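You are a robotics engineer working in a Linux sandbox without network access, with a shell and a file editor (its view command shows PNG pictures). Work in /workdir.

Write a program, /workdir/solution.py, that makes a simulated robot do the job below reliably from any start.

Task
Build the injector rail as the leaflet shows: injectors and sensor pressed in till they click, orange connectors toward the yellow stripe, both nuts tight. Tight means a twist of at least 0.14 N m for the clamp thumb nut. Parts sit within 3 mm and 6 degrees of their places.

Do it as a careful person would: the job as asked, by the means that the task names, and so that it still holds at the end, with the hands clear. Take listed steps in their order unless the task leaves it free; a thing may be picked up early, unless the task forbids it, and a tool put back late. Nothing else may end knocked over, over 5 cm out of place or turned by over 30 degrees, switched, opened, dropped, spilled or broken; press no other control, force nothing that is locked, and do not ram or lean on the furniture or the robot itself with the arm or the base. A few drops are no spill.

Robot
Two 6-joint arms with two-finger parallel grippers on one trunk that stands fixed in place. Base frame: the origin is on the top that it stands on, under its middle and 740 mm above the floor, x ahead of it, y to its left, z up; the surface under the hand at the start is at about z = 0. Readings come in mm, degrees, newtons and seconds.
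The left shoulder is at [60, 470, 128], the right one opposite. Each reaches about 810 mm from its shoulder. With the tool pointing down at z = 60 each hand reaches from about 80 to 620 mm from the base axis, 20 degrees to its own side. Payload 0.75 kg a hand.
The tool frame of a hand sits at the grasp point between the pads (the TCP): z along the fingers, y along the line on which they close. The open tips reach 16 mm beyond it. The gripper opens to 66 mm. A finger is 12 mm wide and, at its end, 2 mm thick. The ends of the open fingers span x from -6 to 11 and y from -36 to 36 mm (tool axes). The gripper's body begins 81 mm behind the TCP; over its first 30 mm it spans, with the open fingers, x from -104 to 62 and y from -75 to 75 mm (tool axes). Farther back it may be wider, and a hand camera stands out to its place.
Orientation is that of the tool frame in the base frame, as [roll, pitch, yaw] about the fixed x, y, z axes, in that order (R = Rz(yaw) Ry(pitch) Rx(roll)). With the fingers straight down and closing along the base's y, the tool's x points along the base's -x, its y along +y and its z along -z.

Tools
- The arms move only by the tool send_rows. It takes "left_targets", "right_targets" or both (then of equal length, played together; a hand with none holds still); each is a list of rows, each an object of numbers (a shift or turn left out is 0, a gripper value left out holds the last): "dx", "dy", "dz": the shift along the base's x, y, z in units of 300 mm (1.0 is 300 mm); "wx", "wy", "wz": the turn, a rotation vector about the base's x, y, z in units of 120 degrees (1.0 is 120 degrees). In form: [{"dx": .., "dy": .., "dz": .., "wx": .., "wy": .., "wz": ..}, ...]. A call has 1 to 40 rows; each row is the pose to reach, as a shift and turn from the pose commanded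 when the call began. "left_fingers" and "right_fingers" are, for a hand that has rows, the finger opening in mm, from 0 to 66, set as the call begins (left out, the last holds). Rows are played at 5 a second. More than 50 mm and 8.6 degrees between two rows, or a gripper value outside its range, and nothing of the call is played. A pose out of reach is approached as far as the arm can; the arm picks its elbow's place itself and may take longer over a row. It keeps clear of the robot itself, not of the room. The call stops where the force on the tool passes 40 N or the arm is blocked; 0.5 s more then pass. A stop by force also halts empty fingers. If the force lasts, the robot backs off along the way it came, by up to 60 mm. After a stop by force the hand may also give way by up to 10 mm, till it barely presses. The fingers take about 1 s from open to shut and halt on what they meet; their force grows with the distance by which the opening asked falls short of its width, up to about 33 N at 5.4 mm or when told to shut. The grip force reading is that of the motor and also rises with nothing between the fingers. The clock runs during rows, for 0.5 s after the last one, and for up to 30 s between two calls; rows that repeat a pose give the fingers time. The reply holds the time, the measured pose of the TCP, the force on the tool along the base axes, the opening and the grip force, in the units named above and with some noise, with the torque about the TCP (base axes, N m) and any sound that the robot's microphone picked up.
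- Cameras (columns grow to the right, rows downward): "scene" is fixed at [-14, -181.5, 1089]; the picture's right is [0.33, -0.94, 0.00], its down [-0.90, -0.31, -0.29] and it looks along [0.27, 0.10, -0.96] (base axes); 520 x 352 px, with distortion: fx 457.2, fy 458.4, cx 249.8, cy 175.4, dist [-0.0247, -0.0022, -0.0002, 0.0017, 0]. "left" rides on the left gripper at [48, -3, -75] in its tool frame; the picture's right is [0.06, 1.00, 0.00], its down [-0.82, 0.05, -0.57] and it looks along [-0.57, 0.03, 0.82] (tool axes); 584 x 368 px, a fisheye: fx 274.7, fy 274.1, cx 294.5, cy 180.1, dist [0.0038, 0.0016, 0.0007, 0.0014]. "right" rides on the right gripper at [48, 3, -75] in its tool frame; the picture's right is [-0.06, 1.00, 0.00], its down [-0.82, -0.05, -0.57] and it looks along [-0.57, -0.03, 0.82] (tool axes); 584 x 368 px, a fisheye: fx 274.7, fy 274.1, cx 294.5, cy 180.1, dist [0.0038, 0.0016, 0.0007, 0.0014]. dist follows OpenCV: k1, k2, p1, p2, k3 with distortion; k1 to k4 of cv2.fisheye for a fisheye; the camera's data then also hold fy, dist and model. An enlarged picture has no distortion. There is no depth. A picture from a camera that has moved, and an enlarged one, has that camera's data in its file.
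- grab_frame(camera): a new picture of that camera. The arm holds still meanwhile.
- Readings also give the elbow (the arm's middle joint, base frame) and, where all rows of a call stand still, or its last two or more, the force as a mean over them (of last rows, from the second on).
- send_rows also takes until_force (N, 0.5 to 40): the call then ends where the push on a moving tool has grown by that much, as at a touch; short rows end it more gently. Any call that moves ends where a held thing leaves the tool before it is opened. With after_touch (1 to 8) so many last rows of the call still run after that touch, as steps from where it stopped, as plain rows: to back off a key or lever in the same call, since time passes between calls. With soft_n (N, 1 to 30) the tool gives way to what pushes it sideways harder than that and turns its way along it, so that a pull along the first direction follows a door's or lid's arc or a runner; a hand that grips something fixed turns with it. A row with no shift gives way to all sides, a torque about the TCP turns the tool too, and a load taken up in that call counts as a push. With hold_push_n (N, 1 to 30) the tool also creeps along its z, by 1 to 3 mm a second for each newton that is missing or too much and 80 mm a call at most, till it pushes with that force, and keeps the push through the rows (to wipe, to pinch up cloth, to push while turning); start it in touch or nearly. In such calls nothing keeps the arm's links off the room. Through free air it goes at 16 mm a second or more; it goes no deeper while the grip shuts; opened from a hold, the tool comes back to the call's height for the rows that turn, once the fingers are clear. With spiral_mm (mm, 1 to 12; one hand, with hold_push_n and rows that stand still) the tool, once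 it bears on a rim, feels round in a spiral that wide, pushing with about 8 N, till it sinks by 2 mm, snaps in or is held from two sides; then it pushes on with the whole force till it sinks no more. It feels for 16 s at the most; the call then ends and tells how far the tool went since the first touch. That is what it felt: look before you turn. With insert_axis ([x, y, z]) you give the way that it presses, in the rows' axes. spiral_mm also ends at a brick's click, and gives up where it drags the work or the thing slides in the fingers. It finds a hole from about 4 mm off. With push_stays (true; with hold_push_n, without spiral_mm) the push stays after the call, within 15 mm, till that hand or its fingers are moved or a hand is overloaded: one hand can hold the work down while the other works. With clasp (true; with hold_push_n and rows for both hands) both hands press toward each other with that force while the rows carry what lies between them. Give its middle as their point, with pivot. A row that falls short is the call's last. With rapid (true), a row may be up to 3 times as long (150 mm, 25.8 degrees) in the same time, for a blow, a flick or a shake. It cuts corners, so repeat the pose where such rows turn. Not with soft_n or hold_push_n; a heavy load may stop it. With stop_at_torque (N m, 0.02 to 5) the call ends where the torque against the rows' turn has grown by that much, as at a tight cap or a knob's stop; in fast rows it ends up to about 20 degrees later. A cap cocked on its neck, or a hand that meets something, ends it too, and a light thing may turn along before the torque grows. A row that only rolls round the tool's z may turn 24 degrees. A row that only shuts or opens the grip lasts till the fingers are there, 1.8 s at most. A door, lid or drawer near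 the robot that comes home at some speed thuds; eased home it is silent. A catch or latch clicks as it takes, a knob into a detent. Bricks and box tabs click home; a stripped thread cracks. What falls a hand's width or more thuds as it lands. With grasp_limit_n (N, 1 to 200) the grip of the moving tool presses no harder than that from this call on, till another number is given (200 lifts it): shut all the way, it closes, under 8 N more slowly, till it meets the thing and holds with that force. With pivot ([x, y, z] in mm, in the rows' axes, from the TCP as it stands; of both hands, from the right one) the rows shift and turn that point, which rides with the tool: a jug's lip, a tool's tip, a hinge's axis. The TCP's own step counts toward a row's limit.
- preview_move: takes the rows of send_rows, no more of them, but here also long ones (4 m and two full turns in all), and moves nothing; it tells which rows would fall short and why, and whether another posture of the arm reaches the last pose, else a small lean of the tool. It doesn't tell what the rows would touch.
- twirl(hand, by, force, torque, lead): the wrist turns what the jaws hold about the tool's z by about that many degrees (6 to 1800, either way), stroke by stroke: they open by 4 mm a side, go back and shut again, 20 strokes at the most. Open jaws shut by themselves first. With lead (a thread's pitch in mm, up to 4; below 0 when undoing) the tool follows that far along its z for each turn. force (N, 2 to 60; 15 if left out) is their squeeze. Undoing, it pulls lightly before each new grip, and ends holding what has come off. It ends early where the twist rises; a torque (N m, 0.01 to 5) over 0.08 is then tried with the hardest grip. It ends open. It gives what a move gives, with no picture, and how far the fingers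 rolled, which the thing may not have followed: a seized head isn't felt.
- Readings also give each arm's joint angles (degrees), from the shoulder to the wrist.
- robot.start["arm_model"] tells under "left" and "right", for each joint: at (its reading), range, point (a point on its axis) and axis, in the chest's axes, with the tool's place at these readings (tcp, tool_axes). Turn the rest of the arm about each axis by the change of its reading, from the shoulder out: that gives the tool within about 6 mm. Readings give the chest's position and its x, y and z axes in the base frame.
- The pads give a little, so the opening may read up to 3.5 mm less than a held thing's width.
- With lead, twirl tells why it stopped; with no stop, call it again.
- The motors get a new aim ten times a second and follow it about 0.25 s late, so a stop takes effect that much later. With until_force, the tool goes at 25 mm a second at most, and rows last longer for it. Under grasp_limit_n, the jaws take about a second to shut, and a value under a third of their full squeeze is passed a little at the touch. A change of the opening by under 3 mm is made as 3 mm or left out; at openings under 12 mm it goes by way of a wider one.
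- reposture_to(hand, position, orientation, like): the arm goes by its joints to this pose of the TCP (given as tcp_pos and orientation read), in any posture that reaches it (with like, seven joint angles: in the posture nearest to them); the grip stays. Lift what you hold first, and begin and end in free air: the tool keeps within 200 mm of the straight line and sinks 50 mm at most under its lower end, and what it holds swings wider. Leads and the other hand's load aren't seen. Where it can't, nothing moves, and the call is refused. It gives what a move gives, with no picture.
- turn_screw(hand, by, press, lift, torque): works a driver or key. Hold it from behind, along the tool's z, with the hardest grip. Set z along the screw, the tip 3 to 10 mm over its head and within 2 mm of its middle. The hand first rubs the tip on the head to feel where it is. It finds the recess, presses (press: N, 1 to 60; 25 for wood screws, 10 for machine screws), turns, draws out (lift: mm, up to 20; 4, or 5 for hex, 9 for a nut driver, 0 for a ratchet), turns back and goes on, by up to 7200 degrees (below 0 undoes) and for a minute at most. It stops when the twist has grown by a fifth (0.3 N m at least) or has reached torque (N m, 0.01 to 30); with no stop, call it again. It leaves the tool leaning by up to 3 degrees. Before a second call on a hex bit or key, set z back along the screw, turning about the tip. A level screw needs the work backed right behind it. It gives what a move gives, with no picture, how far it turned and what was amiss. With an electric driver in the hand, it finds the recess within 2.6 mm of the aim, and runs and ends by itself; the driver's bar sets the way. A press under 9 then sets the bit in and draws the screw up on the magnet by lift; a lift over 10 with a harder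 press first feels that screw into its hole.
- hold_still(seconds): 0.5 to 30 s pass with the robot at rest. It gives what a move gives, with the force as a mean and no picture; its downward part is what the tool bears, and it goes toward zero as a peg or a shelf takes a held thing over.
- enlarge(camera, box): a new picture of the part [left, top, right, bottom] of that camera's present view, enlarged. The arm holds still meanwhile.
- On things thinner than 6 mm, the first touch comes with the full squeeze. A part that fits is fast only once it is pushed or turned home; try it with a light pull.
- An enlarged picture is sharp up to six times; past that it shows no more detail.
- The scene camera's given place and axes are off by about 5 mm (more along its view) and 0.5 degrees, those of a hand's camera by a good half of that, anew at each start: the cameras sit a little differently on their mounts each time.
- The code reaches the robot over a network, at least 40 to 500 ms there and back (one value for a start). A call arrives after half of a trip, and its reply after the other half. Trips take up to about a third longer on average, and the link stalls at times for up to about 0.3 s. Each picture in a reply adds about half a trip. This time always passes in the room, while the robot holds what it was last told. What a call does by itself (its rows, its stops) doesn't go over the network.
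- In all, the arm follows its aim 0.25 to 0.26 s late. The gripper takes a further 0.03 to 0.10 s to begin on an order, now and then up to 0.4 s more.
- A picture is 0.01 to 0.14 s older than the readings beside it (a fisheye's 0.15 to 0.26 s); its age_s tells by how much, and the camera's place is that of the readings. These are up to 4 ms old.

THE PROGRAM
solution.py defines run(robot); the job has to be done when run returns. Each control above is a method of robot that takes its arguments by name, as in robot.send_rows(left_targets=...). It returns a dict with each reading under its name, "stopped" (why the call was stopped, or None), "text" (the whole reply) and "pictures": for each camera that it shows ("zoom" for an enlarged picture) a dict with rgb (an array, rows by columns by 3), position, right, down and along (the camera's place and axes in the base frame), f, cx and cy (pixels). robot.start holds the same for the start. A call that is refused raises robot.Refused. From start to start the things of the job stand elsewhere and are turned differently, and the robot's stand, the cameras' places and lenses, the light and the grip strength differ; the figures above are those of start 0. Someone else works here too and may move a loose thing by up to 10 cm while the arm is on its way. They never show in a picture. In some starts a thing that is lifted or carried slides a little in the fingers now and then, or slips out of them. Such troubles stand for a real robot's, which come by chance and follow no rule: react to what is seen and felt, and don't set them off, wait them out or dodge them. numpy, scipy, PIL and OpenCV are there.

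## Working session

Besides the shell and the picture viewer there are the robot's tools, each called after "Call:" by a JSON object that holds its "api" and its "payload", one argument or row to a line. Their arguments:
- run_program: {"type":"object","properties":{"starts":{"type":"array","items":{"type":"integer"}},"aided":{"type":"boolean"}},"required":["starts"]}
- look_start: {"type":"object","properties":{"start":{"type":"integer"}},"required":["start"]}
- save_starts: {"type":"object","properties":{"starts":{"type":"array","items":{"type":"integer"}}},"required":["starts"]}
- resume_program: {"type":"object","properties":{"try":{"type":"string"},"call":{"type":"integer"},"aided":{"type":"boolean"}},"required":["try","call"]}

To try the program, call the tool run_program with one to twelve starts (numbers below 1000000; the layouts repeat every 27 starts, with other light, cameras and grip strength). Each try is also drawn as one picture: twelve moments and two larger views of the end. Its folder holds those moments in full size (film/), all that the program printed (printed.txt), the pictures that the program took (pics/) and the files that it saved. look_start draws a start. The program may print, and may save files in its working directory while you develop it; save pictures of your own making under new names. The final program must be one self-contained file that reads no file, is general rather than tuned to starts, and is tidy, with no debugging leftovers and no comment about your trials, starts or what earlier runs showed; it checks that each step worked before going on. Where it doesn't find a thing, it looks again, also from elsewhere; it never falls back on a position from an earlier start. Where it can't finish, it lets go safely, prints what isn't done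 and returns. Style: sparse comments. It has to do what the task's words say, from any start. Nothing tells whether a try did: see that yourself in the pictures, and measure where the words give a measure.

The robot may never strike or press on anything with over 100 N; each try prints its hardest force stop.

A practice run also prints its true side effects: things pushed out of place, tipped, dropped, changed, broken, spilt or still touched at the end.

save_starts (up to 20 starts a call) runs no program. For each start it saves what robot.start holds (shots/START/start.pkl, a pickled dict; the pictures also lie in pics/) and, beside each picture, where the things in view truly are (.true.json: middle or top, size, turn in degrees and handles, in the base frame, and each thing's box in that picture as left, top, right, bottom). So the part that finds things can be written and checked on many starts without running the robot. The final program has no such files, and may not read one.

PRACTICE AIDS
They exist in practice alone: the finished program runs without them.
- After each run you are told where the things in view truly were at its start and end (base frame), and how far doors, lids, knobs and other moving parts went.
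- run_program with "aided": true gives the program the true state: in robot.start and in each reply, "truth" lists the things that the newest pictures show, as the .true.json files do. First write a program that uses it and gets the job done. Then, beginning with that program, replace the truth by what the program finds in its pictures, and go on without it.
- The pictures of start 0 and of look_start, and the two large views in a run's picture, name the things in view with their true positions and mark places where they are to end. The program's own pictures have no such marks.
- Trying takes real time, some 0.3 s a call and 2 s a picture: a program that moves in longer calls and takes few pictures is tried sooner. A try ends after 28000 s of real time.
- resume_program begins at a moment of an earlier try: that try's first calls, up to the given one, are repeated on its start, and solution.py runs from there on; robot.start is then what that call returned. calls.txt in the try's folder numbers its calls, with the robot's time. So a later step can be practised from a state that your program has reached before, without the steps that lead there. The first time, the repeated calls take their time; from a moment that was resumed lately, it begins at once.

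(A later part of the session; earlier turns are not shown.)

```bash
cd /workdir; cat src/e_detect.py src/e_zcalib.py src/f_move.py
```

```text
# ---------------------------------------------------------------- spotting things by their colours

# Redness and yellowness, against the table's, at a colour's paler and deeper end; tolerance; least brightness.
TINTS = {'red': ((.45, -.08), (1.2, -.1), .16, -1.5), 'orange': ((.33, .35), (.6, .85), .12, -1.2), 'yellow': ((.07, .55), (.1, 1.2), .12, -.8),
         'brass': ((.08, .29), (.2, .7), .07, -1), 'wood': ((.1, .14), (.13, .2), .05, -.7), 'green': ((-.28, .12), (-.9, .45), .15, -1.5),
         'blue': ((-.25, -.4), (-.55, -.9), .15, -1.2), 'steel': ((-.06, -.12), (-.1, -.24), .05, -.6), 'white': ((-.03, -.09), (-.06, -.14), .05, -.1)}


def patch(xs, ys, z):
    return np.array(list(itertools.product(xs, ys, [z])), float)


def border(x0, x1, y0, y1, z, out):
    """Points round a rectangle, that far outside it: as many at its ends as along its sides."""
    xs, ys = np.linspace(x0, x1, 7)[1:-1], np.linspace(y0, y1, 7)[1:-1]
    return np.vstack([patch(xs, (y0 - out, y1 + out), z), patch((x0 - out, x1 + out), ys, z)])


def lying(radius, roll=0):
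    return shift(0, 0, radius) @ spin(Y * 90) @ spin(Z * roll)


FACE = spin(X * 63.2)
# For each kind: where it shows which colour, or does not; the first colour is the one to go by.
LOOKS = {
    'leaflet': [('white', apply(FACE, border(-210, 210, 0, 297, 0, -9))), ('not white', apply(FACE, border(-210, 210, 0, 297, 0, 14))),
                ('not white', patch(range(-200, 201, 50), [-8], 0)), ('white', apply(FACE, patch(range(-200, 201, 50), [8], 0)))],
    'rail': [('red', border(-108, 146, -17, 17, 32, -4)), ('not red', border(-108, 146, -17, 17, 20, 12)), ('yellow', patch(range(-72, 73, 18), [-32], 4))],
    'long block': [('wood', border(-100, 100, -35, 35, 30, -4)), ('not wood', border(-100, 100, -35, 35, 24, 7))],
    'square block': [('wood', border(-30, 30, -30, 30, 18, -4)), ('not wood', border(-30, 30, -30, 30, 14, 7))],
    'bar': [('steel', border(-106, 106, -11, 11, 8, -3)), ('not steel', border(-106, 106, -11, 11, 6, 5)), ('not steel', patch(PORTS, [0], 8))],
    'injector': [('orange', patch((-3, 3), (16, 21), 48)), ('black', np.vstack([ring(8, z, n=6) for z in (44, 56)])),
                 ('brass', np.vstack([ring(1.5, z, n=2) for z in (67, 74)])), ('not black', ring(18, 50, n=6))],
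    'sensor': [('blue', np.vstack([ring(5, z, n=4) for z in (25, 33)])), ('brass', np.vstack([ring(2, 5, n=3), ring(4, 14, n=3)])), ('black', ring(2, 43, n=3))],
    'nut': [('brass', ring(7.5, 13, n=8)), ('not brass', ring(17, 10, n=10)), ('not black', ring(17, 10, n=10))],
    'seal': [('green', ring(6.5, 7, n=8)), ('not green', ring(15, 5, n=8))],
}
RESTS = {'injector': [lying(11, -10), lying(11, 190), shift(0, 0, 3)], 'sensor': [lying(10.4)], 'seal': [np.eye(4)], 'nut': [np.eye(4)]}
TUMBLED = {'seal': [lying(9)], 'nut': [lying(11), shift(0, 0, 16) @ spin(X * 180)]}
TABLE = np.stack(np.meshgrid(np.arange(-60., 720, 4), np.arange(-680., 681, 4), [0.], indexing='ij'), -1)[:, :, 0]


class View:
    """A wide picture as maps of colours; fingers, arms and the leaflet are left out."""

    def __init__(self, picture, leaflets=()):
        self.picture, self.eye = picture, inv(picture.pose)
        r, g, b = np.log(cv2.GaussianBlur(picture.rgb.astype('f4'), (0, 0), .6) + 8).transpose(2, 0, 1)
        tone = np.dstack([r - g, g - b, (r + g + b) / 3])
        self.clear = np.pad(np.ones(np.array(r.shape) - 2, 'f4'), 1)
        for leaflet in leaflets:
            corners = leaflet.shape[0].points
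            edges = np.vstack([np.linspace(p, q, 9) for p, q in itertools.combinations(corners, 2)])
            c = apply(self.eye @ leaflet.T, edges)
            if (c[:, 2] > 0).any():
                outer = cv2.convexHull(picture.project(c[c[:, 2] > 0]).astype('i4'))
                cv2.fillConvexPoly(self.clear, outer, 0)
        at, weight = self.pixels(TABLE[25:120:2, 40:-40:2].reshape(-1, 3))
        table = tone[at][weight > 0] if (weight > 0).sum() > 30 else tone.reshape(-1, 3)
        tone -= np.median(table[table[:, 2] > np.percentile(table[:, 2], 85) - .5], 0)
        self.maps = {'black': (-(tone[..., 2] + .5) / .3).clip(0, 1)}
        for colour, (pale, deep, tolerance, darkest) in TINTS.items():
            d, span = tone[..., :2] - pale, np.subtract(deep, pale)
            d -= (d @ span / (span @ span)).clip(0, 1)[..., None] * span
            self.maps[colour] = np.exp(-(d ** 2).sum(2) / tolerance ** 2) * ((tone[..., 2] - darkest) / .2).clip(0, 1)
        for colour in ('steel', 'white'):
            self.maps[colour][picture.rgb.min(2) > 238] = 1
        self.maps.update({'not ' + colour: 1 - m for colour, m in self.maps.items()})
        bulk = cv2.morphologyEx((self.maps['black'] > .3).astype('u1'), cv2.MORPH_OPEN, np.ones((25, 25)))
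        for _ in range(12):
            bulk = cv2.dilate(bulk, np.ones((5, 5))) & (self.maps['black'] > .1)
        self.clear *= 1 - cv2.dilate(bulk, np.ones((3, 3)))

    def pixels(self, points):
        """Where points show, and how well: near and steep is best."""
        c = apply(self.eye, points)
        u = (self.picture.project(c) + .5).clip(0, np.array(self.clear.shape[::-1]) - 1).astype(int)
        at = u[:, 1], u[:, 0]
        return at, self.clear[at] * (c[:, 2] > 10) * (400 * self.picture.pose[2, 3] / (c * c).sum(1)) ** 6


def shown(views, colour, points):
    """The share of those points (along the last axis but one) in sight that show a colour."""
    total, weight = 0, 1e-12
    for view in views:
        at, w = view.pixels(points.reshape(-1, 3))
        total, weight = total + w * view.maps[colour][at], weight + w
    share, seen = (total / weight).reshape(points.shape[:-1]), (weight > 1e-9).reshape(points.shape[:-1])
    return share.mean(-1) / (.8 * seen.mean(-1) + .2)


def ground(points, things):
    """The height of the flat tops under these points."""
    top = np.zeros(points.shape[:-1])
    for thing in things:
        p = apply(inv(thing.T), points)
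        for s in thing.shape:
            low, high = s.points.min(0), s.points.max(0)
            if len(s.points) == 8 and high[0] - low[0] > 50:
                top = np.maximum(top, ((p > low) & (p < high))[..., :2].all(-1) * (high[2] + thing.T[2, 3]))
    return top


def spot(kind, views, supports=(), near=None):
    """Where the views show things of a kind, on the table or on the supports: (score, pose), best first."""
    chance, found = np.random.default_rng(0), []
    level = ground(TABLE, supports)
    for rest in RESTS.get(kind, [np.eye(4)]):
        key = apply(rest, LOOKS[kind][0][1].mean(0))
        rest = shift(-key[0], -key[1], 0) @ rest
        probes = [(colour, apply(rest, points)) for colour, points in LOOKS[kind]]
        radius = max(norm(points[:, :2], axis=1).max() for _, points in probes)
        size = np.ptp(probes[0][1][:, :2], axis=0).prod() / 16
        mask = (shown(views, probes[0][0], (TABLE + Z * (level + key[2])[..., None])[:, :, None]) > .35).astype('u1')
        count, labels = cv2.connectedComponents(cv2.dilate(mask, np.ones((3, 3))))

        def judge(H):
            c, s = np.cos(H[:, 3:]), np.sin(H[:, 3:])
            shares = [shown(views, colour, H[:, None, :3] + np.dstack([c * p[:, 0] - s * p[:, 1], s * p[:, 0] + c * p[:, 1], 0 * c + p[:, 2]]))
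                      for colour, p in probes]
            return np.sqrt(shares[0] * np.prod(np.array(shares[1:]) + .03, 0) ** (1 / (len(shares) - 1)))

        for label in range(1, count):
            if mask[labels == label].sum() < max(2, size / 5):
                continue
            cells = np.c_[TABLE[labels == label][:, :2], level[labels == label]]
            n = int(radius * 30)
            H = np.c_[cells[chance.integers(len(cells), size=n)], chance.uniform(0, 2 * np.pi, n)]
            if near is not None:
                H = np.r_[apply(near, key * (1, 1, 0)), np.radians(heading(near[:3, 0]))] + chance.normal(0, (12, 12, 0, .03), (500, 4))
            for sigma in np.array([6, 4, 2.5, 1.5, 1]) * max(.5, radius / 70):
                H = np.repeat(H[np.argsort(-judge(H))[:12]], 20, 0)
                H[np.arange(240) % 20 > 0] += chance.normal(0, sigma * np.array([1, 1, 0, 1 / radius]), (228, 4))
            scores = judge(H)
            x, y, z, yaw = H[scores.argmax()]
            found.append((scores.max(), shift(x, y, z) @ spin(Z * np.degrees(yaw)) @ rest))
    return sorted(found, key=lambda f: -f[0])


# ---------------------------------------------------------------- calibration


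class Calibration:
    """A Kalman filter over both arms' errors and the rail's place (x, y, z, turn)."""

    def __init__(self, arms, rail):
        self.arms, self.rail = arms, rail
        spread = [1.2, .6, .6, 3, 2.5, 3, 2, 2, 1.5, 2.5, 2.5, 3.5, .3, .3, .3]
        self.x, self.P = np.zeros(34), np.diag(np.r_[spread, spread, 1, 1, 1, 1]) ** 2
        self.place_rail(rail.T)

    def place_rail(self, T, spread=(12, 12, .3, 2)):
        self.x[30:] = T[0, 3], T[1, 3], 0, heading(T[:3, 0])
        self.P[30:], self.P[:, 30:] = 0, 0
        self.P[30:, 30:] = np.diag(spread) ** 2
        self.publish()

    def publish(self):
        self.arms[0].error, self.arms[1].error = self.x[:15], self.x[15:30]
        self.rail.T = pose(turn(Z * self.x[33]), self.x[30:33])

    def linearised(self, arm, picture, T, centre, own_fingers=False):
        """How far T, as seen in the picture, is from what the state foretells, and how that changes with the state."""
        seen, first = inv(picture.pose) @ T, 15 * self.arms.index(arm)

        def miss(x):
            tool = arm.tool_at(picture.q, x[first:first + 15])
            foretold = tool if own_fingers else pose(turn(Z * x[33]), x[30:33])
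            return difference(tool @ arm.mount(x[first:first + 15]) @ seen, foretold, centre)

        now = miss(self.x)
        return now, np.array([(miss(self.x + .01 * e) - now) * 100 for e in np.eye(34)]).T

    def update(self, arm, picture, fit, own_fingers=False):
        miss, J = self.linearised(arm, picture, fit.T, fit.centre, own_fingers)
        noise = 4 * inv(fit.info + 1e-4 * np.eye(6)) + np.diag([.25, .25, .3, .12, .12, .12]) ** 2
        S = J @ self.P @ J.T + noise
        if miss @ inv(S) @ miss > 60:
            return False
        K = self.P @ J.T @ inv(S)
        self.x, self.P = self.x - K @ miss, self.P - K @ J @ self.P
        self.publish()
        return True

    def follow(self, arm, picture, fit, play=1.):
        """Learns from a sight of the rail, which may have slid a little, or else have been moved."""
        self.P[30:, 30:] += np.diag([.7, .7, 0, .3]) ** 2 * play
        if not self.update(arm, picture, fit):
            log('  RAIL MOVED') #dev
            self.place_rail(fit.T)
            self.update(arm, picture, fit)


# ---------------------------------------------------------------- moving about


class Mover:
    """Keeps the arms clear of the things."""

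    def __init__(self, robot):
        self.robot = robot
        self.arms = [Arm(robot, 'left'), Arm(robot, 'right')]
        self.things = [Thing('pole', np.eye(4))] + [Thing('foot', shift(60, y, 0)) for y in (470, -470)]
        self.things += [Thing('wall', shift(780, 0, 0)), Thing('wall', spin(Z * 90))]
        self.place_wall()

    def place_wall(self):
        """The bench stands in a corner; the wall on the left is taken to be just past the arm's foot, or past the outermost thing."""
        y = self.arms[0].wall = max([590] + [thing.middle[1] + 190 for thing in self.of(*PLACES)])
        self.of('wall')[1].T[1, 3] = y

    def of(self, *kinds):
        return [t for t in self.things if t.kind in kinds]

    def others(self, *but):
        return [t for t in self.things if t not in but]

    def room(self, arm, q, floor=30., enough=25.):
        """The least gap between the arm, with what it holds, and the things or a floor."""
        elbow, wrist, _ = skeleton(q + arm.error[:6])
        tool = arm.tool_at(q)
        points = hand_points(arm.opening)
        if arm.held:
            points = np.vstack([points, apply(arm.hold, arm.held.cloud)])
        points = apply(tool, points)
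        things = self.others(arm.held)
        gap = min(clearance(points, things, enough), points[:, 2].min() - floor + enough, arm.elbow_room(q))
        forearm = apply(arm.base, np.linspace(elbow, wrist, 12))
        return min(gap, clearance(forearm, [t for t in things if t.kind != 'foot'], enough + 40) - 40)

    def raised(self, arm, q, height):
        """Postures that lift the tool to a height, giving way where the arm is too short or too near the wall."""
        out, T = [q], arm.tool_at(q)
        while T[2, 3] < height - 1:
            T = arm.within_reach(shift(0, 0, min(15, height - T[2, 3])) @ T)
            for _ in range(12):
                if arm.reaches(T):
                    break
                inward = unit((arm.base[:3, 3] - T[:3, 3]) * (1, 1, 0))
                if arm.solve(T)[2] < LOWEST[2]:
                    T = shift(*3 * inward) @ T
                elif arm.elbow_room(arm.solve(T)) <= 22:
                    T = shift(*-3 * inward) @ T
                else:
                    T = nudge(T, np.r_[0, 0, 0, np.cross(Z, inward) * (1.5 if arm.solve(T)[4] > HIGHEST[4] else -1.5)])
            if not arm.reaches(T) or np.abs(arm.solve(T) - out[-1]).max() > 25:
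                break
            out.append(arm.solve(T))
        return out

    def free(self, arm, a, b, gap):
        return all(self.room(arm, q) >= gap for q in [a] + arm.steps(a, b, 20)[::-1])

    def route(self, arm, goal):
        """The legs of a way to a posture: up, across and down."""
        low = min(arm.tool[2, 3], arm.tool_at(goal)[2, 3])
        chance = np.random.default_rng(0)
        for gap, detours in ((24, 0), (14, 0), (14, 25), (5, 25)):
            for height in low + np.array([0, 25, 50, 85, 130, 190]):
                up, down = self.raised(arm, arm.q, height), self.raised(arm, goal, height)[::-1]
                if min(self.room(arm, up[-1]), self.room(arm, down[0])) < gap:
                    continue
                if min(self.room(arm, q, 0) - min(3, self.room(arm, ends, 0) - 1) for leg, ends in ((up, arm.q), (down, goal)) for q in leg) < 0:
                    continue
                if self.free(arm, up[-1], down[0], gap):
                    return up[1:], down[:1], down[1:]
                for _ in range(detours):
                    via = ((up[-1] + down[0]) / 2 + chance.normal(0, (15, 25, 25, 15, 20, 50)) - (0, 20, 0, 0, 0, 0)).clip(LOWEST, HIGHEST)
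                    if self.free(arm, via, up[-1], gap) and self.free(arm, via, down[0], gap):
                        return up[1:], [via, down[0]], down[1:]
        raise Trouble('no clear way for the %s arm' % arm.side)

    def go(self, arm, T):
        T = arm.within_reach(T)
        if not arm.reaches(T, -1):
            raise Trouble('out of reach')
        for other in self.arms:
            if other is not arm and not other.parked:
                self.park(other)
        self.travel(arm, T)
        arm.parked = False

    def park(self, arm):
        self.travel(arm, pose(downward(), (270, 470 * arm.sign, 260)))
        arm.parked = True

    def travel(self, arm, T):
        arm.felt = 0.
        arm.drive([q for leg in self.route(arm, arm.solve(T)) for q in leg + leg[-1:]])
```

```bash
cd /workdir; cat src/g_plan.py src/h_find.py
```

```text
# ---------------------------------------------------------------- choosing grasps

# For each part: height of the grasp on its axis, how far the fingertips go past it, the opening to come with and to shut to, squeeze.
GRIPS = {'seal': (8, 3, 29, 14.5, 200), 'injector': (71.5, 4.5, 27, 0, 20), 'sensor': (30, 4.5, 32, 0, 20),
         'bar': (4, 1, 33, 0, 15), 'nut': (10, 6.5, 33, 0, 10)}
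NOZZLE = 13


def upright(T):
    return T[2, 2] > .7


def inverted(T):
    return T[2, 2] < -.7


def turned(seat, step=15):
    return [seat @ spin(Z * a) for a in range(0, 360, step)]


def grasp_pose(kind, azimuth, lean, height):
    """The tool's pose in the part's frame."""
    depth, pad = GRIPS[kind][1], 0 if kind == 'nut' else PAD
    if kind in ('seal', 'bar', 'nut') and abs(lean) < 60:
        depth -= (8.3 - pad) * abs(np.sin(np.radians(lean)))
    return pose(downward(azimuth, lean), Z * height) @ shift(-pad, 0, depth - 16)


def grasps(kind, T, final):
    """Grasps of a part that rests at T, each with how awkward it is; only final ones can take it to its place."""
    height, up = GRIPS[kind][0] - 2.5 * (kind == 'seal' and not final), heading(T[2, :2])
    if kind == 'bar':
        return [(shift(x, 0, 0) @ grasp_pose(kind, azimuth, lean, height), abs(lean) / 15 + abs(x) / 4)
                for azimuth in (0, 180) for lean in (0, -12, 12, -24, 24) + (-40, 40) * (not final) for x in (0,) + (-40, 40) * (not final)]
    if kind in TUMBLED and final and not upright(T):
        return []
    if kind == 'nut' and inverted(T):
        over = shift(0, 0, 18) @ spin(X * 180)
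        return [(over @ G, cost) for G, cost in grasps(kind, T @ over, final)]
    if upright(T):
        level = [azimuth for azimuth in up + np.arange(0, 360, 15) if abs(T[2, :3] @ downward(azimuth)[:, 1]) < .1]
        most = {'nut': 0, 'seal': 24}.get(kind, 90) if final else 90
        return [(grasp_pose(kind, azimuth, lean, height), abs(lean) / 8 + (lean / 10) ** 2 * (final and kind == 'seal'))
                for azimuth in level for lean in (0, -12, 12, -24, 24, 40, -49) if abs(lean) <= most]
    if kind in TUMBLED:
        ways = [(0, lean, height) for lean in (40, 49, 70, 90, 115)]
    else:
        heights = [height] + [NOZZLE] * (kind == 'injector' and not final)
        ways = list(itertools.product((0, -15, 15, -30, 30), (45, 52, 60, 70, 90) + (110, 130) * (not final), heights))
    return [(grasp_pose(kind, up + side + roll, lean * sign, at), abs(roll) / 12 + abs(lean - 45) / 20 + 3 * (sign < 0 and kind == 'injector') + 3 * (at != height))
            for side, sign in ((0, 1), (180, -1)) for roll, lean, at in ways]


class Planner(Mover):
    def __init__(self, robot):
        super().__init__(robot)
        self.tried = []
        blade = FINGER[::5] + 16 * Y
        self.hull = np.vstack([lattice(*PALM, 40), lattice((30, 63), (-10, 10), (-95, -66), 40), lattice((-105, -40), (-23, 23), (-140, -80), 70),
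                               blade, blade * (1, -1, 1)])

    def strain(self, arm, poses, fine=False):
        """How near the arm is to its limits, its foot and the wall, at these poses and just over them; for fine work a bent elbow is steadier."""
        q = np.array([arm.solve(poses), arm.solve(shift(0, 0, 25) @ poses)])
        q[1, ..., 2] = q[1, ..., 2].clip(LOWEST[2])
        hand = self.hull @ poses[..., :3, :3].swapaxes(-1, -2) + poses[..., None, :3, 3] - arm.base[:3, 3] * (1, 1, 0)
        foot = np.hypot((np.hypot(hand[..., 0], hand[..., 1]) - 104).clip(0), (hand[..., 2] - 72).clip(0)).min(-1) - 8
        spare = np.concatenate([np.minimum(q - LOWEST, HIGHEST - q).min(0), np.stack([foot, arm.elbow_room(q).min(0) - 22], -1)], -1)
        cost = (1 - spare / (10, 10, 22, 20, 12, 10, 14, 30)).clip(0) @ (2, 2, 4, 2, 2, 3, 5, 2) + (35 - q[0, ..., 4]).clip(0) / 8
        return np.where(spare.min(-1) < 0, np.inf, cost + fine * (68 - q[0, ..., 2]).clip(0) / 4)

    def staleness(self, poses):
        """A cost for each time that such tool poses have been tried before."""
        return 2 * sum((norm(poses[..., :3, 3] - T[:3, 3], axis=-1) < 10) & ((poses[..., :3, :3] * T[:3, :3]).sum((-1, -2)) > 2.6) for T in self.tried)

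    def crowding(self, T, opening, thing):
        """How near the open hand is to other things, at T and on its way there."""
        points = apply(T, hand_points(opening))
        if points[:, 2].min() < 1 + min(0, thing.bottom(thing.T)) or apply(T, HAND_BODY)[:, 2].min() < 9:
            return np.inf
        gap = clearance(np.vstack([points, points[::2] + 12 * Z, points[1::2] + 25 * Z]), self.others(thing), 10)
        return np.inf if gap < 1.5 else (10 - gap) / 3

    def carry(self, thing, T, targets, limit=np.inf, fine=False):
        """The best way to take a thing from T to one of the target poses: (cost, arm, grasp, target), or None."""
        opening, targets, best, options = GRIPS[thing.kind][2], np.array(targets), None, []
        for G, cost in grasps(thing.kind, T, fine):
            for arm in self.arms:
                total = cost + self.strain(arm, T @ G) + self.strain(arm, targets @ G, fine) + self.staleness(T @ G) + self.staleness(targets @ G)
                options += [(total[k], arm, G, k) for k in np.flatnonzero(total < limit)]
        at_pick, weighed = {}, 0
        for total, arm, G, k in sorted(options, key=lambda o: o[0]):
            if total >= limit or (best and weighed > 60):
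                break
            if id(G) not in at_pick:
                at_pick[id(G)] = self.crowding(T @ G, opening, thing)
            total += at_pick[id(G)]
            if total < limit:
                total += self.crowding(targets[k] @ G, opening - 3, thing)
                weighed += 1
            if total < limit:
                limit, best = total, (total, arm, G, targets[k])
        return best

    def free_spots(self, thing, goal):
        """Places on the table that both the arm nearest the thing and the arm nearest its goal reach, best first."""
        giver, taker = (min(self.arms, key=lambda arm: norm(arm.base[:3, 3] - p)) for p in (thing.middle, goal))
        spots, out = [], []
        for x, y in itertools.product(range(120, 500, 25), range(-400, 401, 25)):
            away = {arm: norm(arm.base[:2, 3] - (x, y)) for arm in self.arms}
            farthest = max(away[giver], away[taker], 480)
            if farthest < 580 and min(away.values()) > 260:
                gap = clearance(ring(thing.radius * .7, 8, x, y, 12), self.others(thing), 70)
                if gap > 22:
                    spots.append((farthest / 15 - gap / 10 + norm(thing.middle[:2] - (x, y)) / 400, x, y))
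        for _, x, y in sorted(spots):
            if all(np.hypot(x - u, y - v) > 60 for u, v in out):
                out.append((x, y))
        return out[:10]

    def relay(self, thing, targets, limit):
        """The best first leg to a free spot on the table from where a thing can go on to its targets, or None."""
        if limit < 2.5:
            return None
        round_one, spots = thing.kind in TUMBLED, self.free_spots(thing, targets[0, :3, 3])
        usual = max(RESTS.get(thing.kind, [np.eye(4)])[:2], key=lambda R: R[2, :3] @ thing.T[2, :3])
        best = None
        # A seal or nut that cannot be stood up at once is first laid on its side, facing a better way.
        for rest in [usual] + TUMBLED.get(thing.kind, [])[:not upright(thing.T)]:
            direct = rest is usual
            rest = shift(*-apply(rest, thing.centre)[:2], 0) @ rest
            for count, (x, y) in enumerate(spots):
                for yaw in [0] if round_one and direct else range(0, 360, 30):
                    T = shift(x, y, 0) @ spin(Z * yaw) @ rest
                    second = self.carry(thing, T, targets if direct else turned(shift(x, y, 0), 30), limit, fine=direct)
                    first = second and self.carry(thing, thing.T, turned(T) if round_one else [T], (limit - second[0]) * 2)
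                    if first:
                        limit, best = second[0] + first[0] / 2, first
                if best and count >= 2:
                    break
            if best:
                return best


# ---------------------------------------------------------------- finding and measuring

KINDS = ('long block', 'square block', 'bar', 'injector', 'sensor', 'nut', 'seal')
STATIONS = [(290, 110), (120, 170), (260, 400), (440, 370), (450, 130), (70, 10), (330, 560), (130, 320), (560, 250), (200, 250), (340, -30)]


def resting(kind, T, give=1):
    """The spread of a thing's pose where it rests; with more give, it may be propped up."""
    if kind == 'bar':
        return spread_along(T, (6, 6, .4 * give, .3, .5 * give, 6))
    if kind in RESTS and abs(T[2, 2]) < .7:
        return spread_along(turn(Z * heading(T[:3, 2])), (6, 6, .3 * give, 4 if kind == 'injector' else .1, .6 * give, 6))
    return spread_along(np.eye(3), (6, 6, .4 * give, .5 * give, .5 * give, .1 if kind in ('seal', 'nut', 'sensor') else 6))


def levelled(thing, T):
    """The nearest pose in which a thing stands straight or lies flat."""
    axis = T[:3, 2]
    S = nudge(T, np.r_[0, 0, 0, angles(swing(axis, axis * (Z if abs(axis[2]) > .7 else X + Y)))], thing.centre)
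    return shift(0, 0, thing.bottom(T) - thing.bottom(S)) @ S


def tumbles(thing, T, level, arm):
    """The other ways in which a seal or a nut may rest where it is."""
    homeward = heading(arm.base[:3, 3] - T[:3, 3])
    ways = [spin(Z * (homeward + yaw)) @ TUMBLED[thing.kind][0] for yaw in range(-75, 90 if thing.kind == 'seal' else 270, 30)]
    ways += RESTS[thing.kind] + TUMBLED[thing.kind][1:]
    return [shift(*(apply(T, thing.centre) - apply(S, thing.centre))[:2], level) @ S for S in ways if between(S[:3, 2], T[:3, 2]) > 10]


class Finder(Planner):
    def __init__(self, robot):
        super().__init__(robot)
        self.rail, self.cal, self.surveyed = None, None, False
        self.fitted = {}  # the parts' seats on the rail, by kind and place

    def vacant(self, kind):
        return [x for x in PLACES[kind] if (kind, x) not in self.fitted]

    def lacking(self, kind):
        return len(self.of(kind)) < (len(self.vacant(kind)) if kind in PLACES else 1)

    def state(self, arm, tag, T=None, point=(0, 0, 0)): #dev
        log(f'  t{arm.reply["time_s"]:.0f}', tag, '' if T is None else difference(arm.tool, T, point), 'F', arm.force, 'open', arm.opening, arm.reply[arm.side + '_finger_force'], says(arm)) #dev

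    def show(self, arm, tag, shape, picture, fit, guess): #dev
        n = dump(tag, picture, [(shape, fit.T)], [(fingers(arm.opening), arm.tool)]) #dev
        log(f'  #{n}', tag, '%.2f' % fit.score, fit.count, difference(fit.T, guess, fit.centre), *['%s %.1f' % kv for kv in getattr(fit, 'shares', {}).items()]) #dev

    def screens(self, arm, thing):
        out = [(fingers(arm.opening), arm.tool)]
        if arm.held not in (None, thing):
            out.append((arm.held.shape, arm.tool @ arm.hold))
        if thing is not self.rail:
            out.append((self.rail.shape, self.rail.T))
        return out

    def overlook(self, arm, point, distance=400, lowest=300):
        """Takes the camera to where it looks down on a point, clear of the fingers; false if it cannot."""
        options = []
        for yaw, pitch, roll in itertools.product(range(0, 360, 20), range(-25, 66, 10), (0, -20, 20)):
            T = arm.view(point, distance, downward(yaw, pitch, roll), 15)
            T = shift(0, 0, max(0, lowest - T[2, 3])) @ T
            slant = between(apply(T, arm.mount()[:3, 3]) - point, Z)
            options.append((self.strain(arm, T) + (slant / 15) ** 2 + norm(arm.solve(T) - arm.q) / 90, T))
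        for cost, T in sorted(options, key=lambda o: o[0])[:40]:
            if cost < np.inf and self.room(arm, arm.solve(T)) >= 25:
                self.go(arm, T)
                if not arm.held and arm.opening < 60:
                    arm.grip(66, rows=3)
                return True
        return False

    def nearest_arm(self, point):
        return min(self.arms, key=lambda arm: norm(arm.base[:3, 3] - point) + 60 * arm.parked)

    def tour(self, near=None):
        """Takes the hands over the table, first round a point if one is given, and yields the arm at each stop."""
        stops = [] if near is None else [(self.nearest_arm(near), near * (1, 1, 0) + d) for d in np.vstack([0 * Z, ring(110, 0, n=3)])]
        for stations in (STATIONS[:5], STATIONS[5:]):
            stops += [(arm, np.array([x, y * arm.sign, 0.])) for arm in sorted(self.arms, key=lambda a: a.parked) for x, y in stations]
        for arm, point in stops:
            if self.overlook(arm, point):
                yield arm

    def scene(self):
        return Picture(self.robot.grab_frame(camera='scene')['pictures']['scene'])

    def get_bearings(self):
        """Finds the leaflet and the rail, calibrates the arms on the rail, and then finds the rest."""
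        for arm in self.arms:
            self.park(arm)
        for picture in itertools.chain([self.scene()], (arm.look() for arm in self.tour())):
            for kind in ('leaflet', 'rail'):
                found = [] if self.of(kind) else spot(kind, [View(picture, self.of('leaflet'))])
                log(kind, [('%.2f' % s, T[:2, 3], heading(T[:3, 0])) for s, T in found[:2]], dump('start', picture)) #dev
                if found and found[0][0] > .82:
                    self.things.append(Thing(kind, found[0][1]))
            if self.of('leaflet') and self.of('rail'):
                break
        if not self.of('rail'):
            raise Trouble('the rail is not to be seen')
        self.rail = self.of('rail')[0]
        self.cal = Calibration(self.arms, self.rail)
        for arm in self.arms:
            self.calibrate(arm)
        pictures = []
        for arm in self.tour():
            pictures.append(self.scan(arm, KINDS))
            if len(pictures) >= 10 and not any(map(self.lacking, KINDS)):
                break
        for leaflet in self.of('leaflet'):
            found = spot('leaflet', [View(picture) for picture in pictures], near=leaflet.T)
            log('leaflet', [('%.2f' % s, T[:2, 3], heading(T[:3, 0])) for s, T in found[:2]]) #dev
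            if found and found[0][0] > .85:
                leaflet.T = found[0][1]
        self.place_wall()
        self.surveyed = True

    def calibrate(self, arm):
        """Finds the arm's errors from the sight of its fingertips, and of the rail from several sides."""
        picture = arm.look(apply(arm.tool, (0, 0, 5)), 110)
        T = arm.tool
        for reach in (8, 1.5):
            fit = Fit(fingers(arm.opening, True), T, picture, reach=reach, spread=(4, 4, 4, .3, .3, .3))
            T = fit.T
        if fit.score > .4:
            self.cal.update(arm, picture, fit, True)
        log(arm.side, 'fingers', fit.score, arm.error[9:]) #dev
        known = False
        for yaw, pitch, roll, distance in ((0, 15, 0, 330), (0, -15, 0, 230), (70, 10, -20, 250), (140, 25, 0, 230), (-70, 10, 20, 250), (-140, 25, 0, 230)):
            point = apply(self.rail.T, (15, 0, 20))
            outward = (point - arm.base[:3, 3]) * (1, 1, 0)
            for back in range(0, 300, 20):
                T = shift(*-back * unit(outward)) @ arm.view(point, distance, downward(heading(outward) + yaw, pitch, roll))
                T[2, 3] = max(T[2, 3], 135)
                if arm.reaches(T, 4) and self.room(arm, arm.solve(T)) >= 25:
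                    self.go(arm, T)
                    known = (known and self.fix_rail(arm, self.rail.T, 0)) or self.spot_rail(arm)
                    break
        log(arm.error, self.cal.x[30:]) #dev

    def fix_rail(self, arm, guess, play=1.):
        """Fits the whole rail near a guess and learns from it; false if it is not there."""
        picture = arm.look(apply(guess, (15, 0, 30)), 340)

        def fitted(T):
            for reach in (16, 2.5):
                fit = Fit(self.rail.shape, T, picture, self.screens(arm, self.rail), reach, (15, 15, 15, 4, 4, 4), slack=.5)
                T = fit.T
            return fit

        fit = fitted(guess)
        # The ports repeat, so a fit may be one port off.
        for step in (-40, 40):
            while .3 < fit.score < .93 and (other := fitted(fit.T @ shift(step, 0, 0))).score > fit.score + .03:
                log('  ALIAS', fit.score, other.score) #dev
                fit = other
        self.show(arm, 'whole rail', self.rail.shape, picture, fit, self.rail.T) #dev
        if fit.score > .55:
            self.cal.follow(arm, picture, fit, play)
        return fit.score > .55

    def spot_rail(self, arm):
        found = spot('rail', [View(arm.look(), self.of('leaflet'))])
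        return any(self.fix_rail(arm, T) for score, T in found[:2] if score > .45)

    def find_rail(self):
        """Looks for the rail anew, and gives the arm that sees it."""
        for arm in self.tour(self.rail.middle):
            if self.fix_rail(arm, self.rail.T, 9) or self.spot_rail(arm):
                for thing in self.things:
                    if thing.seat is not None:
                        thing.T = self.rail.T @ thing.seat
                return arm
        raise Trouble('the rail is not to be seen')

    def sight_rail(self, arm, point, learn=False, guess=None, spread=(2, 2, 1.2, .4, .4, .6), size=200):
        """The rail as this arm's camera sees it round one of its points; where too little of it shows, as it was last known."""
        guess = self.rail.T if guess is None else guess
        picture = arm.look(apply(guess, point), size)
        for reach in (4, 9):
            fit = Fit(self.rail.shape, guess, picture, self.screens(arm, self.rail), reach, spread, point, .5)
            self.show(arm, 'rail', self.rail.shape, picture, fit, guess) #dev
            if fit.score > .55:
                break
        else:
            if fit.count > 70 and fit.score < .4:
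                raise Trouble('the rail is not where it was')
            fit.T, fit.spread = guess, spread
        if learn and fit.score > .6:
            self.cal.follow(arm, picture, fit)
            fit.T = arm.tool @ arm.mount() @ inv(picture.pose) @ fit.T
        return fit

    def identify(self, arm, thing, guesses, reach):
        """The best fit of a resting thing, from guesses, in a close picture; it may turn out to have tumbled or to be propped up."""
        kind, middle, level = thing.kind, apply(guesses[0], thing.centre), thing.bottom(guesses[0])
        picture = arm.look(middle, 2 * thing.radius + 2 * reach + 24)
        screens, sight = self.screens(arm, thing), picture.pose[:3, 3] - middle
        close = norm(sight) < 220

        def best_of(poses, reach, give=1):
            slack = .8 if kind == 'nut' and not close else .25
            return max((Fit(thing.shape, T, picture, screens, reach, resting(kind, T, give), slack=slack) for T in poses), key=lambda f: f.score)

        best = best_of([levelled(thing, T) for T in guesses], reach)
        if kind in TUMBLED and .15 < best.score < .85:
            # From straight above, a nut looks the same either way up.
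            other = best_of([T for T in tumbles(thing, best.T, level, arm) if T[2, 2] * best.T[2, 2] > -.5 or between(sight, Z) > 18], 6)
            log('     plain %.2f tumbled %.2f' % (best.score, other.score), other.T[:3, 2]) #dev
            best = other if other.score > best.score + .05 else best
        if kind in GRIPS:
            for tilts, enough in (([0 * Z], .55 if kind == 'seal' else .9), (ring(14, 0, n=4), {'seal': .65, 'bar': 0}.get(kind, .8) * (best.score > .3))):
                if best.score < enough:
                    tilted = [nudge(best.T, np.r_[0, 0, norm(a) / 5, a], thing.centre) for a in tilts]
                    propped = best_of(tilted + guesses[:1], min(reach, 6), 12)
                    log('     flat %.2f propped %.2f' % (best.score, propped.score), difference(propped.T, best.T, thing.centre)) #dev
                    best = propped if propped.score > best.score + .1 else best
            # Size tells depth poorly: what seems sunk into its support is nearer along the line of sight.
            top = ground(apply(best.T, thing.centre), self.of('rail', 'long block', 'square block', 'bar'))
            best.T = shift(*sight / sight[2] * max(0, top * (level > top - 4) - 2 * close - thing.bottom(best.T))) @ best.T
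        self.show(arm, thing.kind, thing.shape, picture, best, guesses[0]) #dev
        return best

    def scan(self, arm, kinds):
        """Adds the things that this camera sees well and that are not known yet; gives its wide picture."""
        picture = arm.look()
        dump('wide', picture) #dev
        view, eye = View(picture, self.of('leaflet')), picture.pose[:3, 3]
        for kind in filter(self.lacking, kinds):
            small = kind in RESTS
            found = spot(kind, [view], self.of('rail', 'long block', 'square block', 'bar') * small)
            guesses = [(T, apply(T, LOOKS[kind][0][1].mean(0))) for score, T in found if score > (.55 if small else .8)]
            while guesses and self.lacking(kind):
                first = guesses[0][1]
                same = [between(key - eye, first - eye) < 2 for _, key in guesses]
                group = [T for (T, key), alike in zip(guesses, same) if alike and not self.covered(key, eye, kind)]
                guesses = [g for g, alike in zip(guesses, same) if not alike]
                if group and between(eye - first, Z) < 38:
                    thing = Thing(kind, group[0])
                    fit = self.identify(arm, thing, group, 6)
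                    # The rail's own edges can pass for a good share of a part's.
                    if fit.score > (.84 if kind in ('nut', 'bar') and self.rail.distance(apply(fit.T, thing.cloud)) < 3 else .6):
                        thing.T = fit.T
                        self.things.append(thing)
                        log('FOUND', kind, thing.middle, thing.T[:3, 2]) #dev
        return picture

    def covered(self, point, eye, kind):
        """Whether what shows at a point is a thing that is known already."""
        return any(hidden(apply(inv(t.T), [point]), apply(inv(t.T), eye), t.shape, 9 if t.kind == kind else 2)[0] for t in self.things)

    def search(self, kind, near=None):
        """Looks till one more thing of a kind is found."""
        known = len(self.of(kind))
        for count, arm in enumerate(self.tour(near)):
            self.scan(arm, [kind])
            if len(self.of(kind)) > known or (known and count >= 3):
                return
        raise Trouble('no %s is to be seen' % kind)

    def check_hold(self, arm):
        """Measures how the thing sits in the fingers, between whose pads it can only slide and swivel."""
        thing, shape = arm.held, arm.held.shape
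        if not arm.gripping:
            raise Trouble('the %s is not in the fingers' % thing.kind)
        if thing.kind == 'seal':
            squash = inv(arm.hold) @ np.diag([1, min(1, (arm.opening + 1) / 18), 1, 1]) @ arm.hold
            shape = [Solid(apply(squash, s.points), s.colour) for s in shape]
        T, grasp = arm.tool @ arm.hold, apply(inv(arm.hold), BITE)
        picture, screens = arm.look(apply(T, thing.centre), 2 * thing.radius + 30), self.screens(arm, thing)
        fit = Fit(shape, T, picture, screens, 3, spread_along(arm.tool, (1, .3, .5, .15, .15, .2)), grasp)
        swivels = [nudge(fit.T, np.r_[0, 0, 0, arm.tool[:3, 1] * a], grasp) for a in ((0, -12, 12) if fit.score < .65 else (0,))]
        loose = spread_along(arm.tool, (2, .3, .7, .15, 6, .2) if thing.kind == 'seal' and fit.score > .6 else (4, .3, 4, .15, 6, .2))
        slid = max((Fit(shape, S, picture, screens, 8, loose, grasp) for S in swivels), key=lambda f: f.score)
        log('     firm %.2f slid %.2f' % (fit.score, slid.score), difference(inv(arm.tool) @ slid.T, arm.hold, grasp)) #dev
        fit = slid if slid.score > fit.score + .08 else fit
        self.show(arm, 'hold', shape, picture, fit, T) #dev
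        if fit.score < .4:
            raise Trouble('the %s sits badly in the fingers' % thing.kind)
        arm.hold = inv(arm.tool) @ fit.T
```

```bash
cd /workdir; sed -n 1,300p src/i_job.py
```

```text
# ---------------------------------------------------------------- handling the parts

# Heights on the rail: fast in place, standing there loosely, and at the port's mouth.
SEAT = {'seal': 29.5, 'injector': 12.3, 'sensor': 21.5, 'bar': SHOULDER, 'nut': SHOULDER + 8}
LOOSE = dict(SEAT, injector=14.3, sensor=23.5, nut=STUD_TOP - 2)
MOUTH = {'injector': 40.5, 'sensor': RAIL_TOP}
PECKS = ((0, 0), (1.2, 0), (-1.2, 0), (0, 1.2), (0, -1.2))


def cocked(seat):
    """A seal's seat, and the ways in which it may hang askew there."""
    return [seat] + [nudge(seat, np.r_[0, 0, 2, a], (0, 0, 5.5)) for tilt in (22, 45) for a in ring(tilt, 0, n=6)]


def sits(seat):
    return between(seat[:3, 2], Z) < 12 and min(norm(apply(seat, (0, 0, 5.5)) - (x, 0, SEAT['seal'] + 5.5)) for x in PORTS) < 3


class Handler(Finder):
    def __init__(self, robot):
        super().__init__(robot)
        self.last_seen = {}
        self.shaken = 0  # mishaps since the last step that worked

    def lose(self, thing, place=None):
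        self.things.remove(thing)
        self.last_seen[thing.kind] = thing.middle if place is None else place

    def confirm(self, arm, thing, G, reach):
        """Measures a thing that lies before the fingers; false if it is gone, or if the grasp G no longer suits it."""
        planned = thing.T
        if thing.seat is not None:
            thing.seat, rail = self.examine(arm, thing, [thing.seat], (1.2, 1.2, .8, 8, 8, .1), first=True)
            thing.T = rail @ thing.seat
        elif (fit := self.identify(arm, thing, [planned], reach)).score > .48:
            thing.T = fit.T
        else:
            log('  GONE') #dev
            self.lose(thing)
            return False
        change, T = difference(thing.T, planned, thing.centre), thing.T @ G
        for other in self.of(*KINDS):
            if other is not thing and other.seat is None and other.distance(thing.middle[None], 70) < 70:
                other.T = shift(*change[:2], 0) @ other.T
        if not (norm(change[:3]) < 12 and norm(change[3:]) < 10 and arm.reaches(T, -1) and self.crowding(T, GRIPS[thing.kind][2], thing) < np.inf): log('  replan', change) #dev
        return norm(change[:3]) < 12 and norm(change[3:]) < 10 and arm.reaches(T, -1) and self.crowding(T, GRIPS[thing.kind][2], thing) < np.inf

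    def feel_table(self, arm, thing, G):
        """Corrects the arm's height by touching the table with the open fingers, where they are to go near it."""
        points, flat = hand_points(arm.opening), shift(0, 0, -thing.bottom(thing.T)) @ thing.T
        hand = apply(flat @ G, points)
        gap = hand[:, 2].min()
        if 1 < gap < 9 and thing.bottom(thing.T) < 7 and clearance(np.vstack([hand - gap * Z, apply(flat, thing.cloud)]), self.others(thing), 3) > 1:
            level = arm.touch(points)
            log('  LEVEL', arm.side, thing.kind, level, 'seen %.1f' % thing.bottom(thing.T), thing.middle) #dev
            if level is not None:
                arm.felt, thing.T = arm.felt - level, flat
            arm.line(thing.T @ G, 5)

    def pick(self, arm, thing, G):
        """Takes a thing by the grasp G; false if it did not lie as planned."""
        width, shut, force = GRIPS[thing.kind][2:]
        arm.grip(width)
        self.go(arm, shift(0, 0, 25) @ thing.T @ G)
        if not self.confirm(arm, thing, G, 12):
            return False
        arm.line(shift(0, 0, 15) @ thing.T @ G)
        arm.line(thing.T @ G, 5)
        self.feel_table(arm, thing, G)
        if not self.confirm(arm, thing, G, 7):
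            return False
        T = thing.T @ G
        arm.settle(T, across=1, along=.8)
        self.state(arm, 'at', T) #dev
        if norm(difference(T, arm.tool)[:3]) > 4:
            raise Trouble('the hand does not get to the ' + thing.kind)
        arm.grip(shut, force, 6)
        self.state(arm, 'gripped', T) #dev
        arm.held, arm.hold, arm.taken_at, thing.seat = thing, inv(arm.tool) @ thing.T, T, None
        bite, axis = apply(G, BITE), arm.hold[:3, 2]
        arm.hold = nudge(arm.hold, np.r_[0, -apply(arm.hold, bite)[1], 0, angles(swing(axis, axis * (1, 0, 1)))], bite)
        arm.line(shift(0, 0, 25) @ T)
        self.check_hold(arm)
        return True

    def let_go(self, arm, away=25 * Z):
        thing = arm.held
        thing.T = arm.tool @ arm.hold
        arm.push(0)
        arm.held = None
        arm.grip(GRIPS[thing.kind][2] - 3, rows=3)
        arm.line(shift(*away) @ arm.tool)

    def lay_down(self, arm, T):
        """Sets the held thing down with the tool near T, as low as both can go."""
        points = np.vstack([apply(arm.hold, arm.held.cloud), hand_points(arm.opening)])
        T = shift(0, 0, 2 - min(0, apply(T, points)[:, 2].min())) @ T
        self.go(arm, shift(0, 0, 20) @ T)
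        arm.settle(T, across=5, along=2, tilt=2)
        arm.touch(points)
        self.state(arm, 'laid', T) #dev
        self.let_go(arm)

    def choose(self, kind, targets):
        """Which thing to take next, one astray on the rail first, and how: (thing, plan, whether that is only a first leg)."""
        if kind in self.last_seen or not self.of(kind):
            self.search(kind, self.last_seen.pop(kind, None))
        plans = [(self.carry(thing, thing.T, targets, fine=True), thing) for thing in self.of(kind)]
        for plan, thing in sorted(plans, key=lambda p: (self.rail.distance(p[1].cloud) > 6, p[0][0] if p[0] else np.inf)):
            relay = self.relay(thing, targets, plan[0] - 3 if plan else np.inf)
            if relay or plan:
                return thing, relay or plan, bool(relay)
        for thing in self.of(kind):
            self.lose(thing)
        raise Trouble('there is no way to carry the ' + kind)

    def fetch(self, kind, height, step=15):
        """Takes a thing so that it can go to a vacant place, by way of the table if need be; gives the arm, the thing and its pose there."""
        for _ in range(10):
            strays = [thing for thing in self.of(*PLACES) if thing.kind != kind or len(self.of(kind)) > 1]
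            x = max(self.vacant(kind), key=lambda x: clearance(apply(self.rail.T, [(x, 0, height)]), strays, 20))
            thing, (cost, arm, G, target), relay = self.choose(kind, self.rail.T @ np.array(turned(shift(x, 0, height), step)))
            log('plan', thing.kind, 'relay' if relay else 'direct', arm.side, '%.1f' % cost, thing.middle, arm.solve(thing.T @ G), (thing.T @ G)[:3, 2], '->', target[:3, 3], arm.solve(target @ G), (target @ G)[:3, 2]) #dev
            seat = inv(self.rail.T) @ target
            self.tried.append(thing.T @ G)
            if self.pick(arm, thing, G):
                self.tried.append(target @ G)
                if not relay:
                    return arm, thing, seat
                self.lay_down(arm, target @ inv(arm.hold))
                thing.T = target
        raise Trouble('could not get hold of the ' + kind)

    def bring(self, arm, place):
        """Carries the held thing to a place on the rail, making sure of the rail from above, and measures it in the fingers."""
        if norm(difference(self.rail.T @ place @ inv(arm.hold), arm.tool)) > 45:
            above = arm.solve(arm.within_reach(self.rail.T @ place @ inv(arm.hold)))
            self.go(arm, arm.tool_at(self.raised(arm, above, arm.tool_at(above)[2, 3] + max(10, 105 - place[2, 3]))[-1]))
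            self.sight_rail(arm, place[:3, 3] * (1, 1, 0) + RAIL_TOP * Z, learn=True, size=300)
        T = self.rail.T @ place @ inv(arm.hold)
        arm.line(T) if norm(difference(T, arm.tool)) < 45 else self.go(arm, T)
        self.check_hold(arm)

    def poise(self, arm, rail, entry, lift):
        """The tool pose from which a dip by lift takes the held thing to its entry pose on the rail."""
        T = rail @ entry @ inv(arm.hold)
        if not arm.reaches(T, -1):
            raise Trouble('out of reach')
        return arm.tool_at(arm.dipped(arm.solve(T), -lift, arm.hold[:3, 3]))

    def align(self, arm, entry, lift, across):
        """Poises the held thing before its entry pose, as the camera sees it and the rail."""
        self.bring(arm, shift(0, 0, 14) @ entry)
        tip = arm.hold[:3, 3]
        for looks in range(6):
            rail = self.sight_rail(arm, entry[:3, 3], learn=looks == 0).T
            T = self.poise(arm, rail, entry, lift)
            self.state(arm, 'align', T, tip) #dev
            if arm.settle(T, tip, 1.3 * across, 1.3, 1.3, tries=0):
                break
            arm.settle(T, tip, across, 1, 1)
        return rail

    def lower(self, arm, rail, goal):
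        """Dips the held thing to a height on the rail, or till it bears on something; gives what is left to go."""
        def left():
            return (inv(rail) @ arm.tool @ arm.hold)[2, 3] - goal

        arm.dip(left(), arm.hold[:3, 3])
        for more in (0, 1, 2):
            self.state(arm, 'lower %.1f' % left()) #dev
            if left() < 1 or (more and arm.force[2] > 3):
                break
            arm.dip(left() + 1 + more, arm.hold[:3, 3], relax=False)
        return left()

    def measure(self, arm, thing, guesses, rail, spread, reach=3., least=.45):
        """The pose of a thing that stands on the rail."""
        picture = arm.look(apply(guesses[0], thing.centre), 2 * thing.radius + 30)
        screens = [(fingers(arm.opening), arm.tool), (self.rail.shape, rail)]
        fit = max((Fit(thing.shape, T, picture, screens, reach, spread, slack=.35) for T in guesses), key=lambda f: f.score)
        self.show(arm, 'set ' + thing.kind, thing.shape, picture, fit, guesses[0]) #dev
        if fit.score < least:
            raise Missing('the %s is not where it was put' % thing.kind)
        return fit.T

    def examine(self, arm, thing, guesses, spread, reach=3., first=False):
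        """Measures a thing from guesses in the rail's frame; gives its pose there, and the rail's. One missed at first sight is lost."""
        rail = self.sight_rail(arm, guesses[0][:3, 3], learn=first).T
        try:
            return inv(rail) @ self.measure(arm, thing, rail @ np.array(guesses), rail, spread, reach), rail
        except Missing:
            if first:
                self.lose(thing)
            raise

    def put(self, thing, seat):
        thing.seat, thing.T = seat, self.rail.T @ seat

    def standing(self, kind):
        """The thing of a kind that has been stood on the rail but is not fast yet, if there is one."""
        return next((thing for thing in self.of(kind) if thing.seat is not None), None)

    def review(self, arm):
        """Looks whether a lost part has ended up in one of its places."""
        for kind, x in [(kind, x) for kind in self.last_seen for x in self.vacant(kind)]:
            if kind in self.last_seen:
                thing, rail = Thing(kind, np.eye(4)), self.rail.T
                seat = shift(x, 0, LOOSE[kind])
                seats = np.array({'seal': cocked, 'injector': partial(turned, step=30)}.get(kind, lambda seat: [seat])(seat))
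                with suppress(Missing):
                    found = inv(rail) @ self.measure(arm, thing, rail @ seats, rail, (1, 1, 1, 2, 2, 9 if kind == 'injector' else .1), 2, .65)
                    self.put(thing, seat @ spin(Z * heading(found[:3, 0]) * (kind == 'injector')))
                    self.things.append(thing)
                    del self.last_seen[kind]
                    log('ADOPTED', kind, x) #dev

    def check_seals(self, arm):
        """Looks at the seals that no injector covers yet; one that is in doubt has to be seen to again."""
        for x in self.vacant('injector'):
            if clearance(apply(self.rail.T, [(x, 0, 40)]), self.of('injector')) > 10:
                thing = Thing('seal', np.eye(4))
                self.put(thing, self.fitted.pop(('seal', x)))
                self.things.append(thing)
                self.reshape()
                with suppress(Missing):
                    self.measure(arm, thing, [thing.T], self.rail.T, (1, 1, .5, 1, 1, .1), 2, .72)
                    self.mount(thing, thing.seat)

    def mount(self, thing, seat):
        self.things.remove(thing)
        self.fitted[thing.kind, round(seat[0, 3])] = seat
        self.reshape()

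    def reshape(self):
        """Makes the fitted parts a part of the rail's shape, less the holes that they cover."""
        shape = SHAPES['rail']
        for (kind, x), seat in self.fitted.items():
            shape = [s for s in shape if s.planes is not None or abs(s.points[:, 0].mean() - x) > 1]
            shape += [Solid(apply(seat, s.points), s.colour) for s in SHAPES[kind]]
        self.rail.shape = shape

    def sweep(self, arm, q, opening, thing):
        """The angles between which the last joint can turn, from posture q, without the hand meeting anything."""
        def free(angle):
            points = apply(arm.tool_at(q + ROLL_JOINT * (angle - q[5])), hand_points(opening))
            return clearance(points[points[:, 2] > 110], self.others(thing), 10) > 8

        low, high = q[5], q[5]
        while low > LOWEST[5] + 5 and free(max(low - 10, LOWEST[5] + 5)):
            low = max(low - 10, LOWEST[5] + 5)
        while high < HIGHEST[5] - 5 and free(min(high + 10, HIGHEST[5] - 5)):
            high = min(high + 10, HIGHEST[5] - 5)
        return low, high

    def overhand(self, thing, poses, height, opening):
        """Takes a hand over a thing, coaxial, so that it can turn it through these poses; gives the arm and the grasp."""
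        best = np.inf, None, None
        for arm, azimuth in itertools.product(self.arms, range(0, 360, 10)):
            G = pose(downward(azimuth), Z * (height + 16))
            tools = np.array(poses) @ G
            cost = self.strain(arm, tools, True).max() + arm.parked + 2.5 * (thing.kind == 'injector') * (1 - G[1, 0])
            if cost < best[0]:
                cost += max(self.crowding(T, opening, thing) for T in tools)
            if cost < best[0] and len(poses) > 1:
                low, high = self.sweep(arm, arm.solve(tools[0]), opening, thing)
                cost += 0 if low <= arm.solve(tools[1])[5] <= high else 20
            if cost < best[0]:
                best = cost, arm, G
        _, arm, G = best
        if not arm:
            raise Trouble('cannot reach over the ' + thing.kind)
        arm.grip(opening)
        self.go(arm, shift(0, 0, 28) @ poses[0] @ G)
        return arm, G

    def recover(self):
        """Frees the hands after a mishap; what they still hold goes back to where it was taken."""
        for arm in self.arms:
            thing, place = arm.held, arm.tool[:3, 3]
            if thing:
                with suppress(Trouble):
                    arm.grip(*GRIPS[thing.kind][3:], 6)
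                    if arm.gripping:
                        self.lay_down(arm, arm.taken_at)
                        place = thing.middle
                self.lose(thing, place)
                arm.held = None
            if not arm.parked:
                arm.grip(min(66, max(arm.opening + 8, 24)), rows=3)
                arm.drive(self.raised(arm, arm.q, 130))


# ---------------------------------------------------------------- the job


class Job(Handler):
    def put_seal(self):
        thing = next((thing for thing in self.of('seal') if thing.seat is not None and sits(thing.seat)), None)
        if thing:
```

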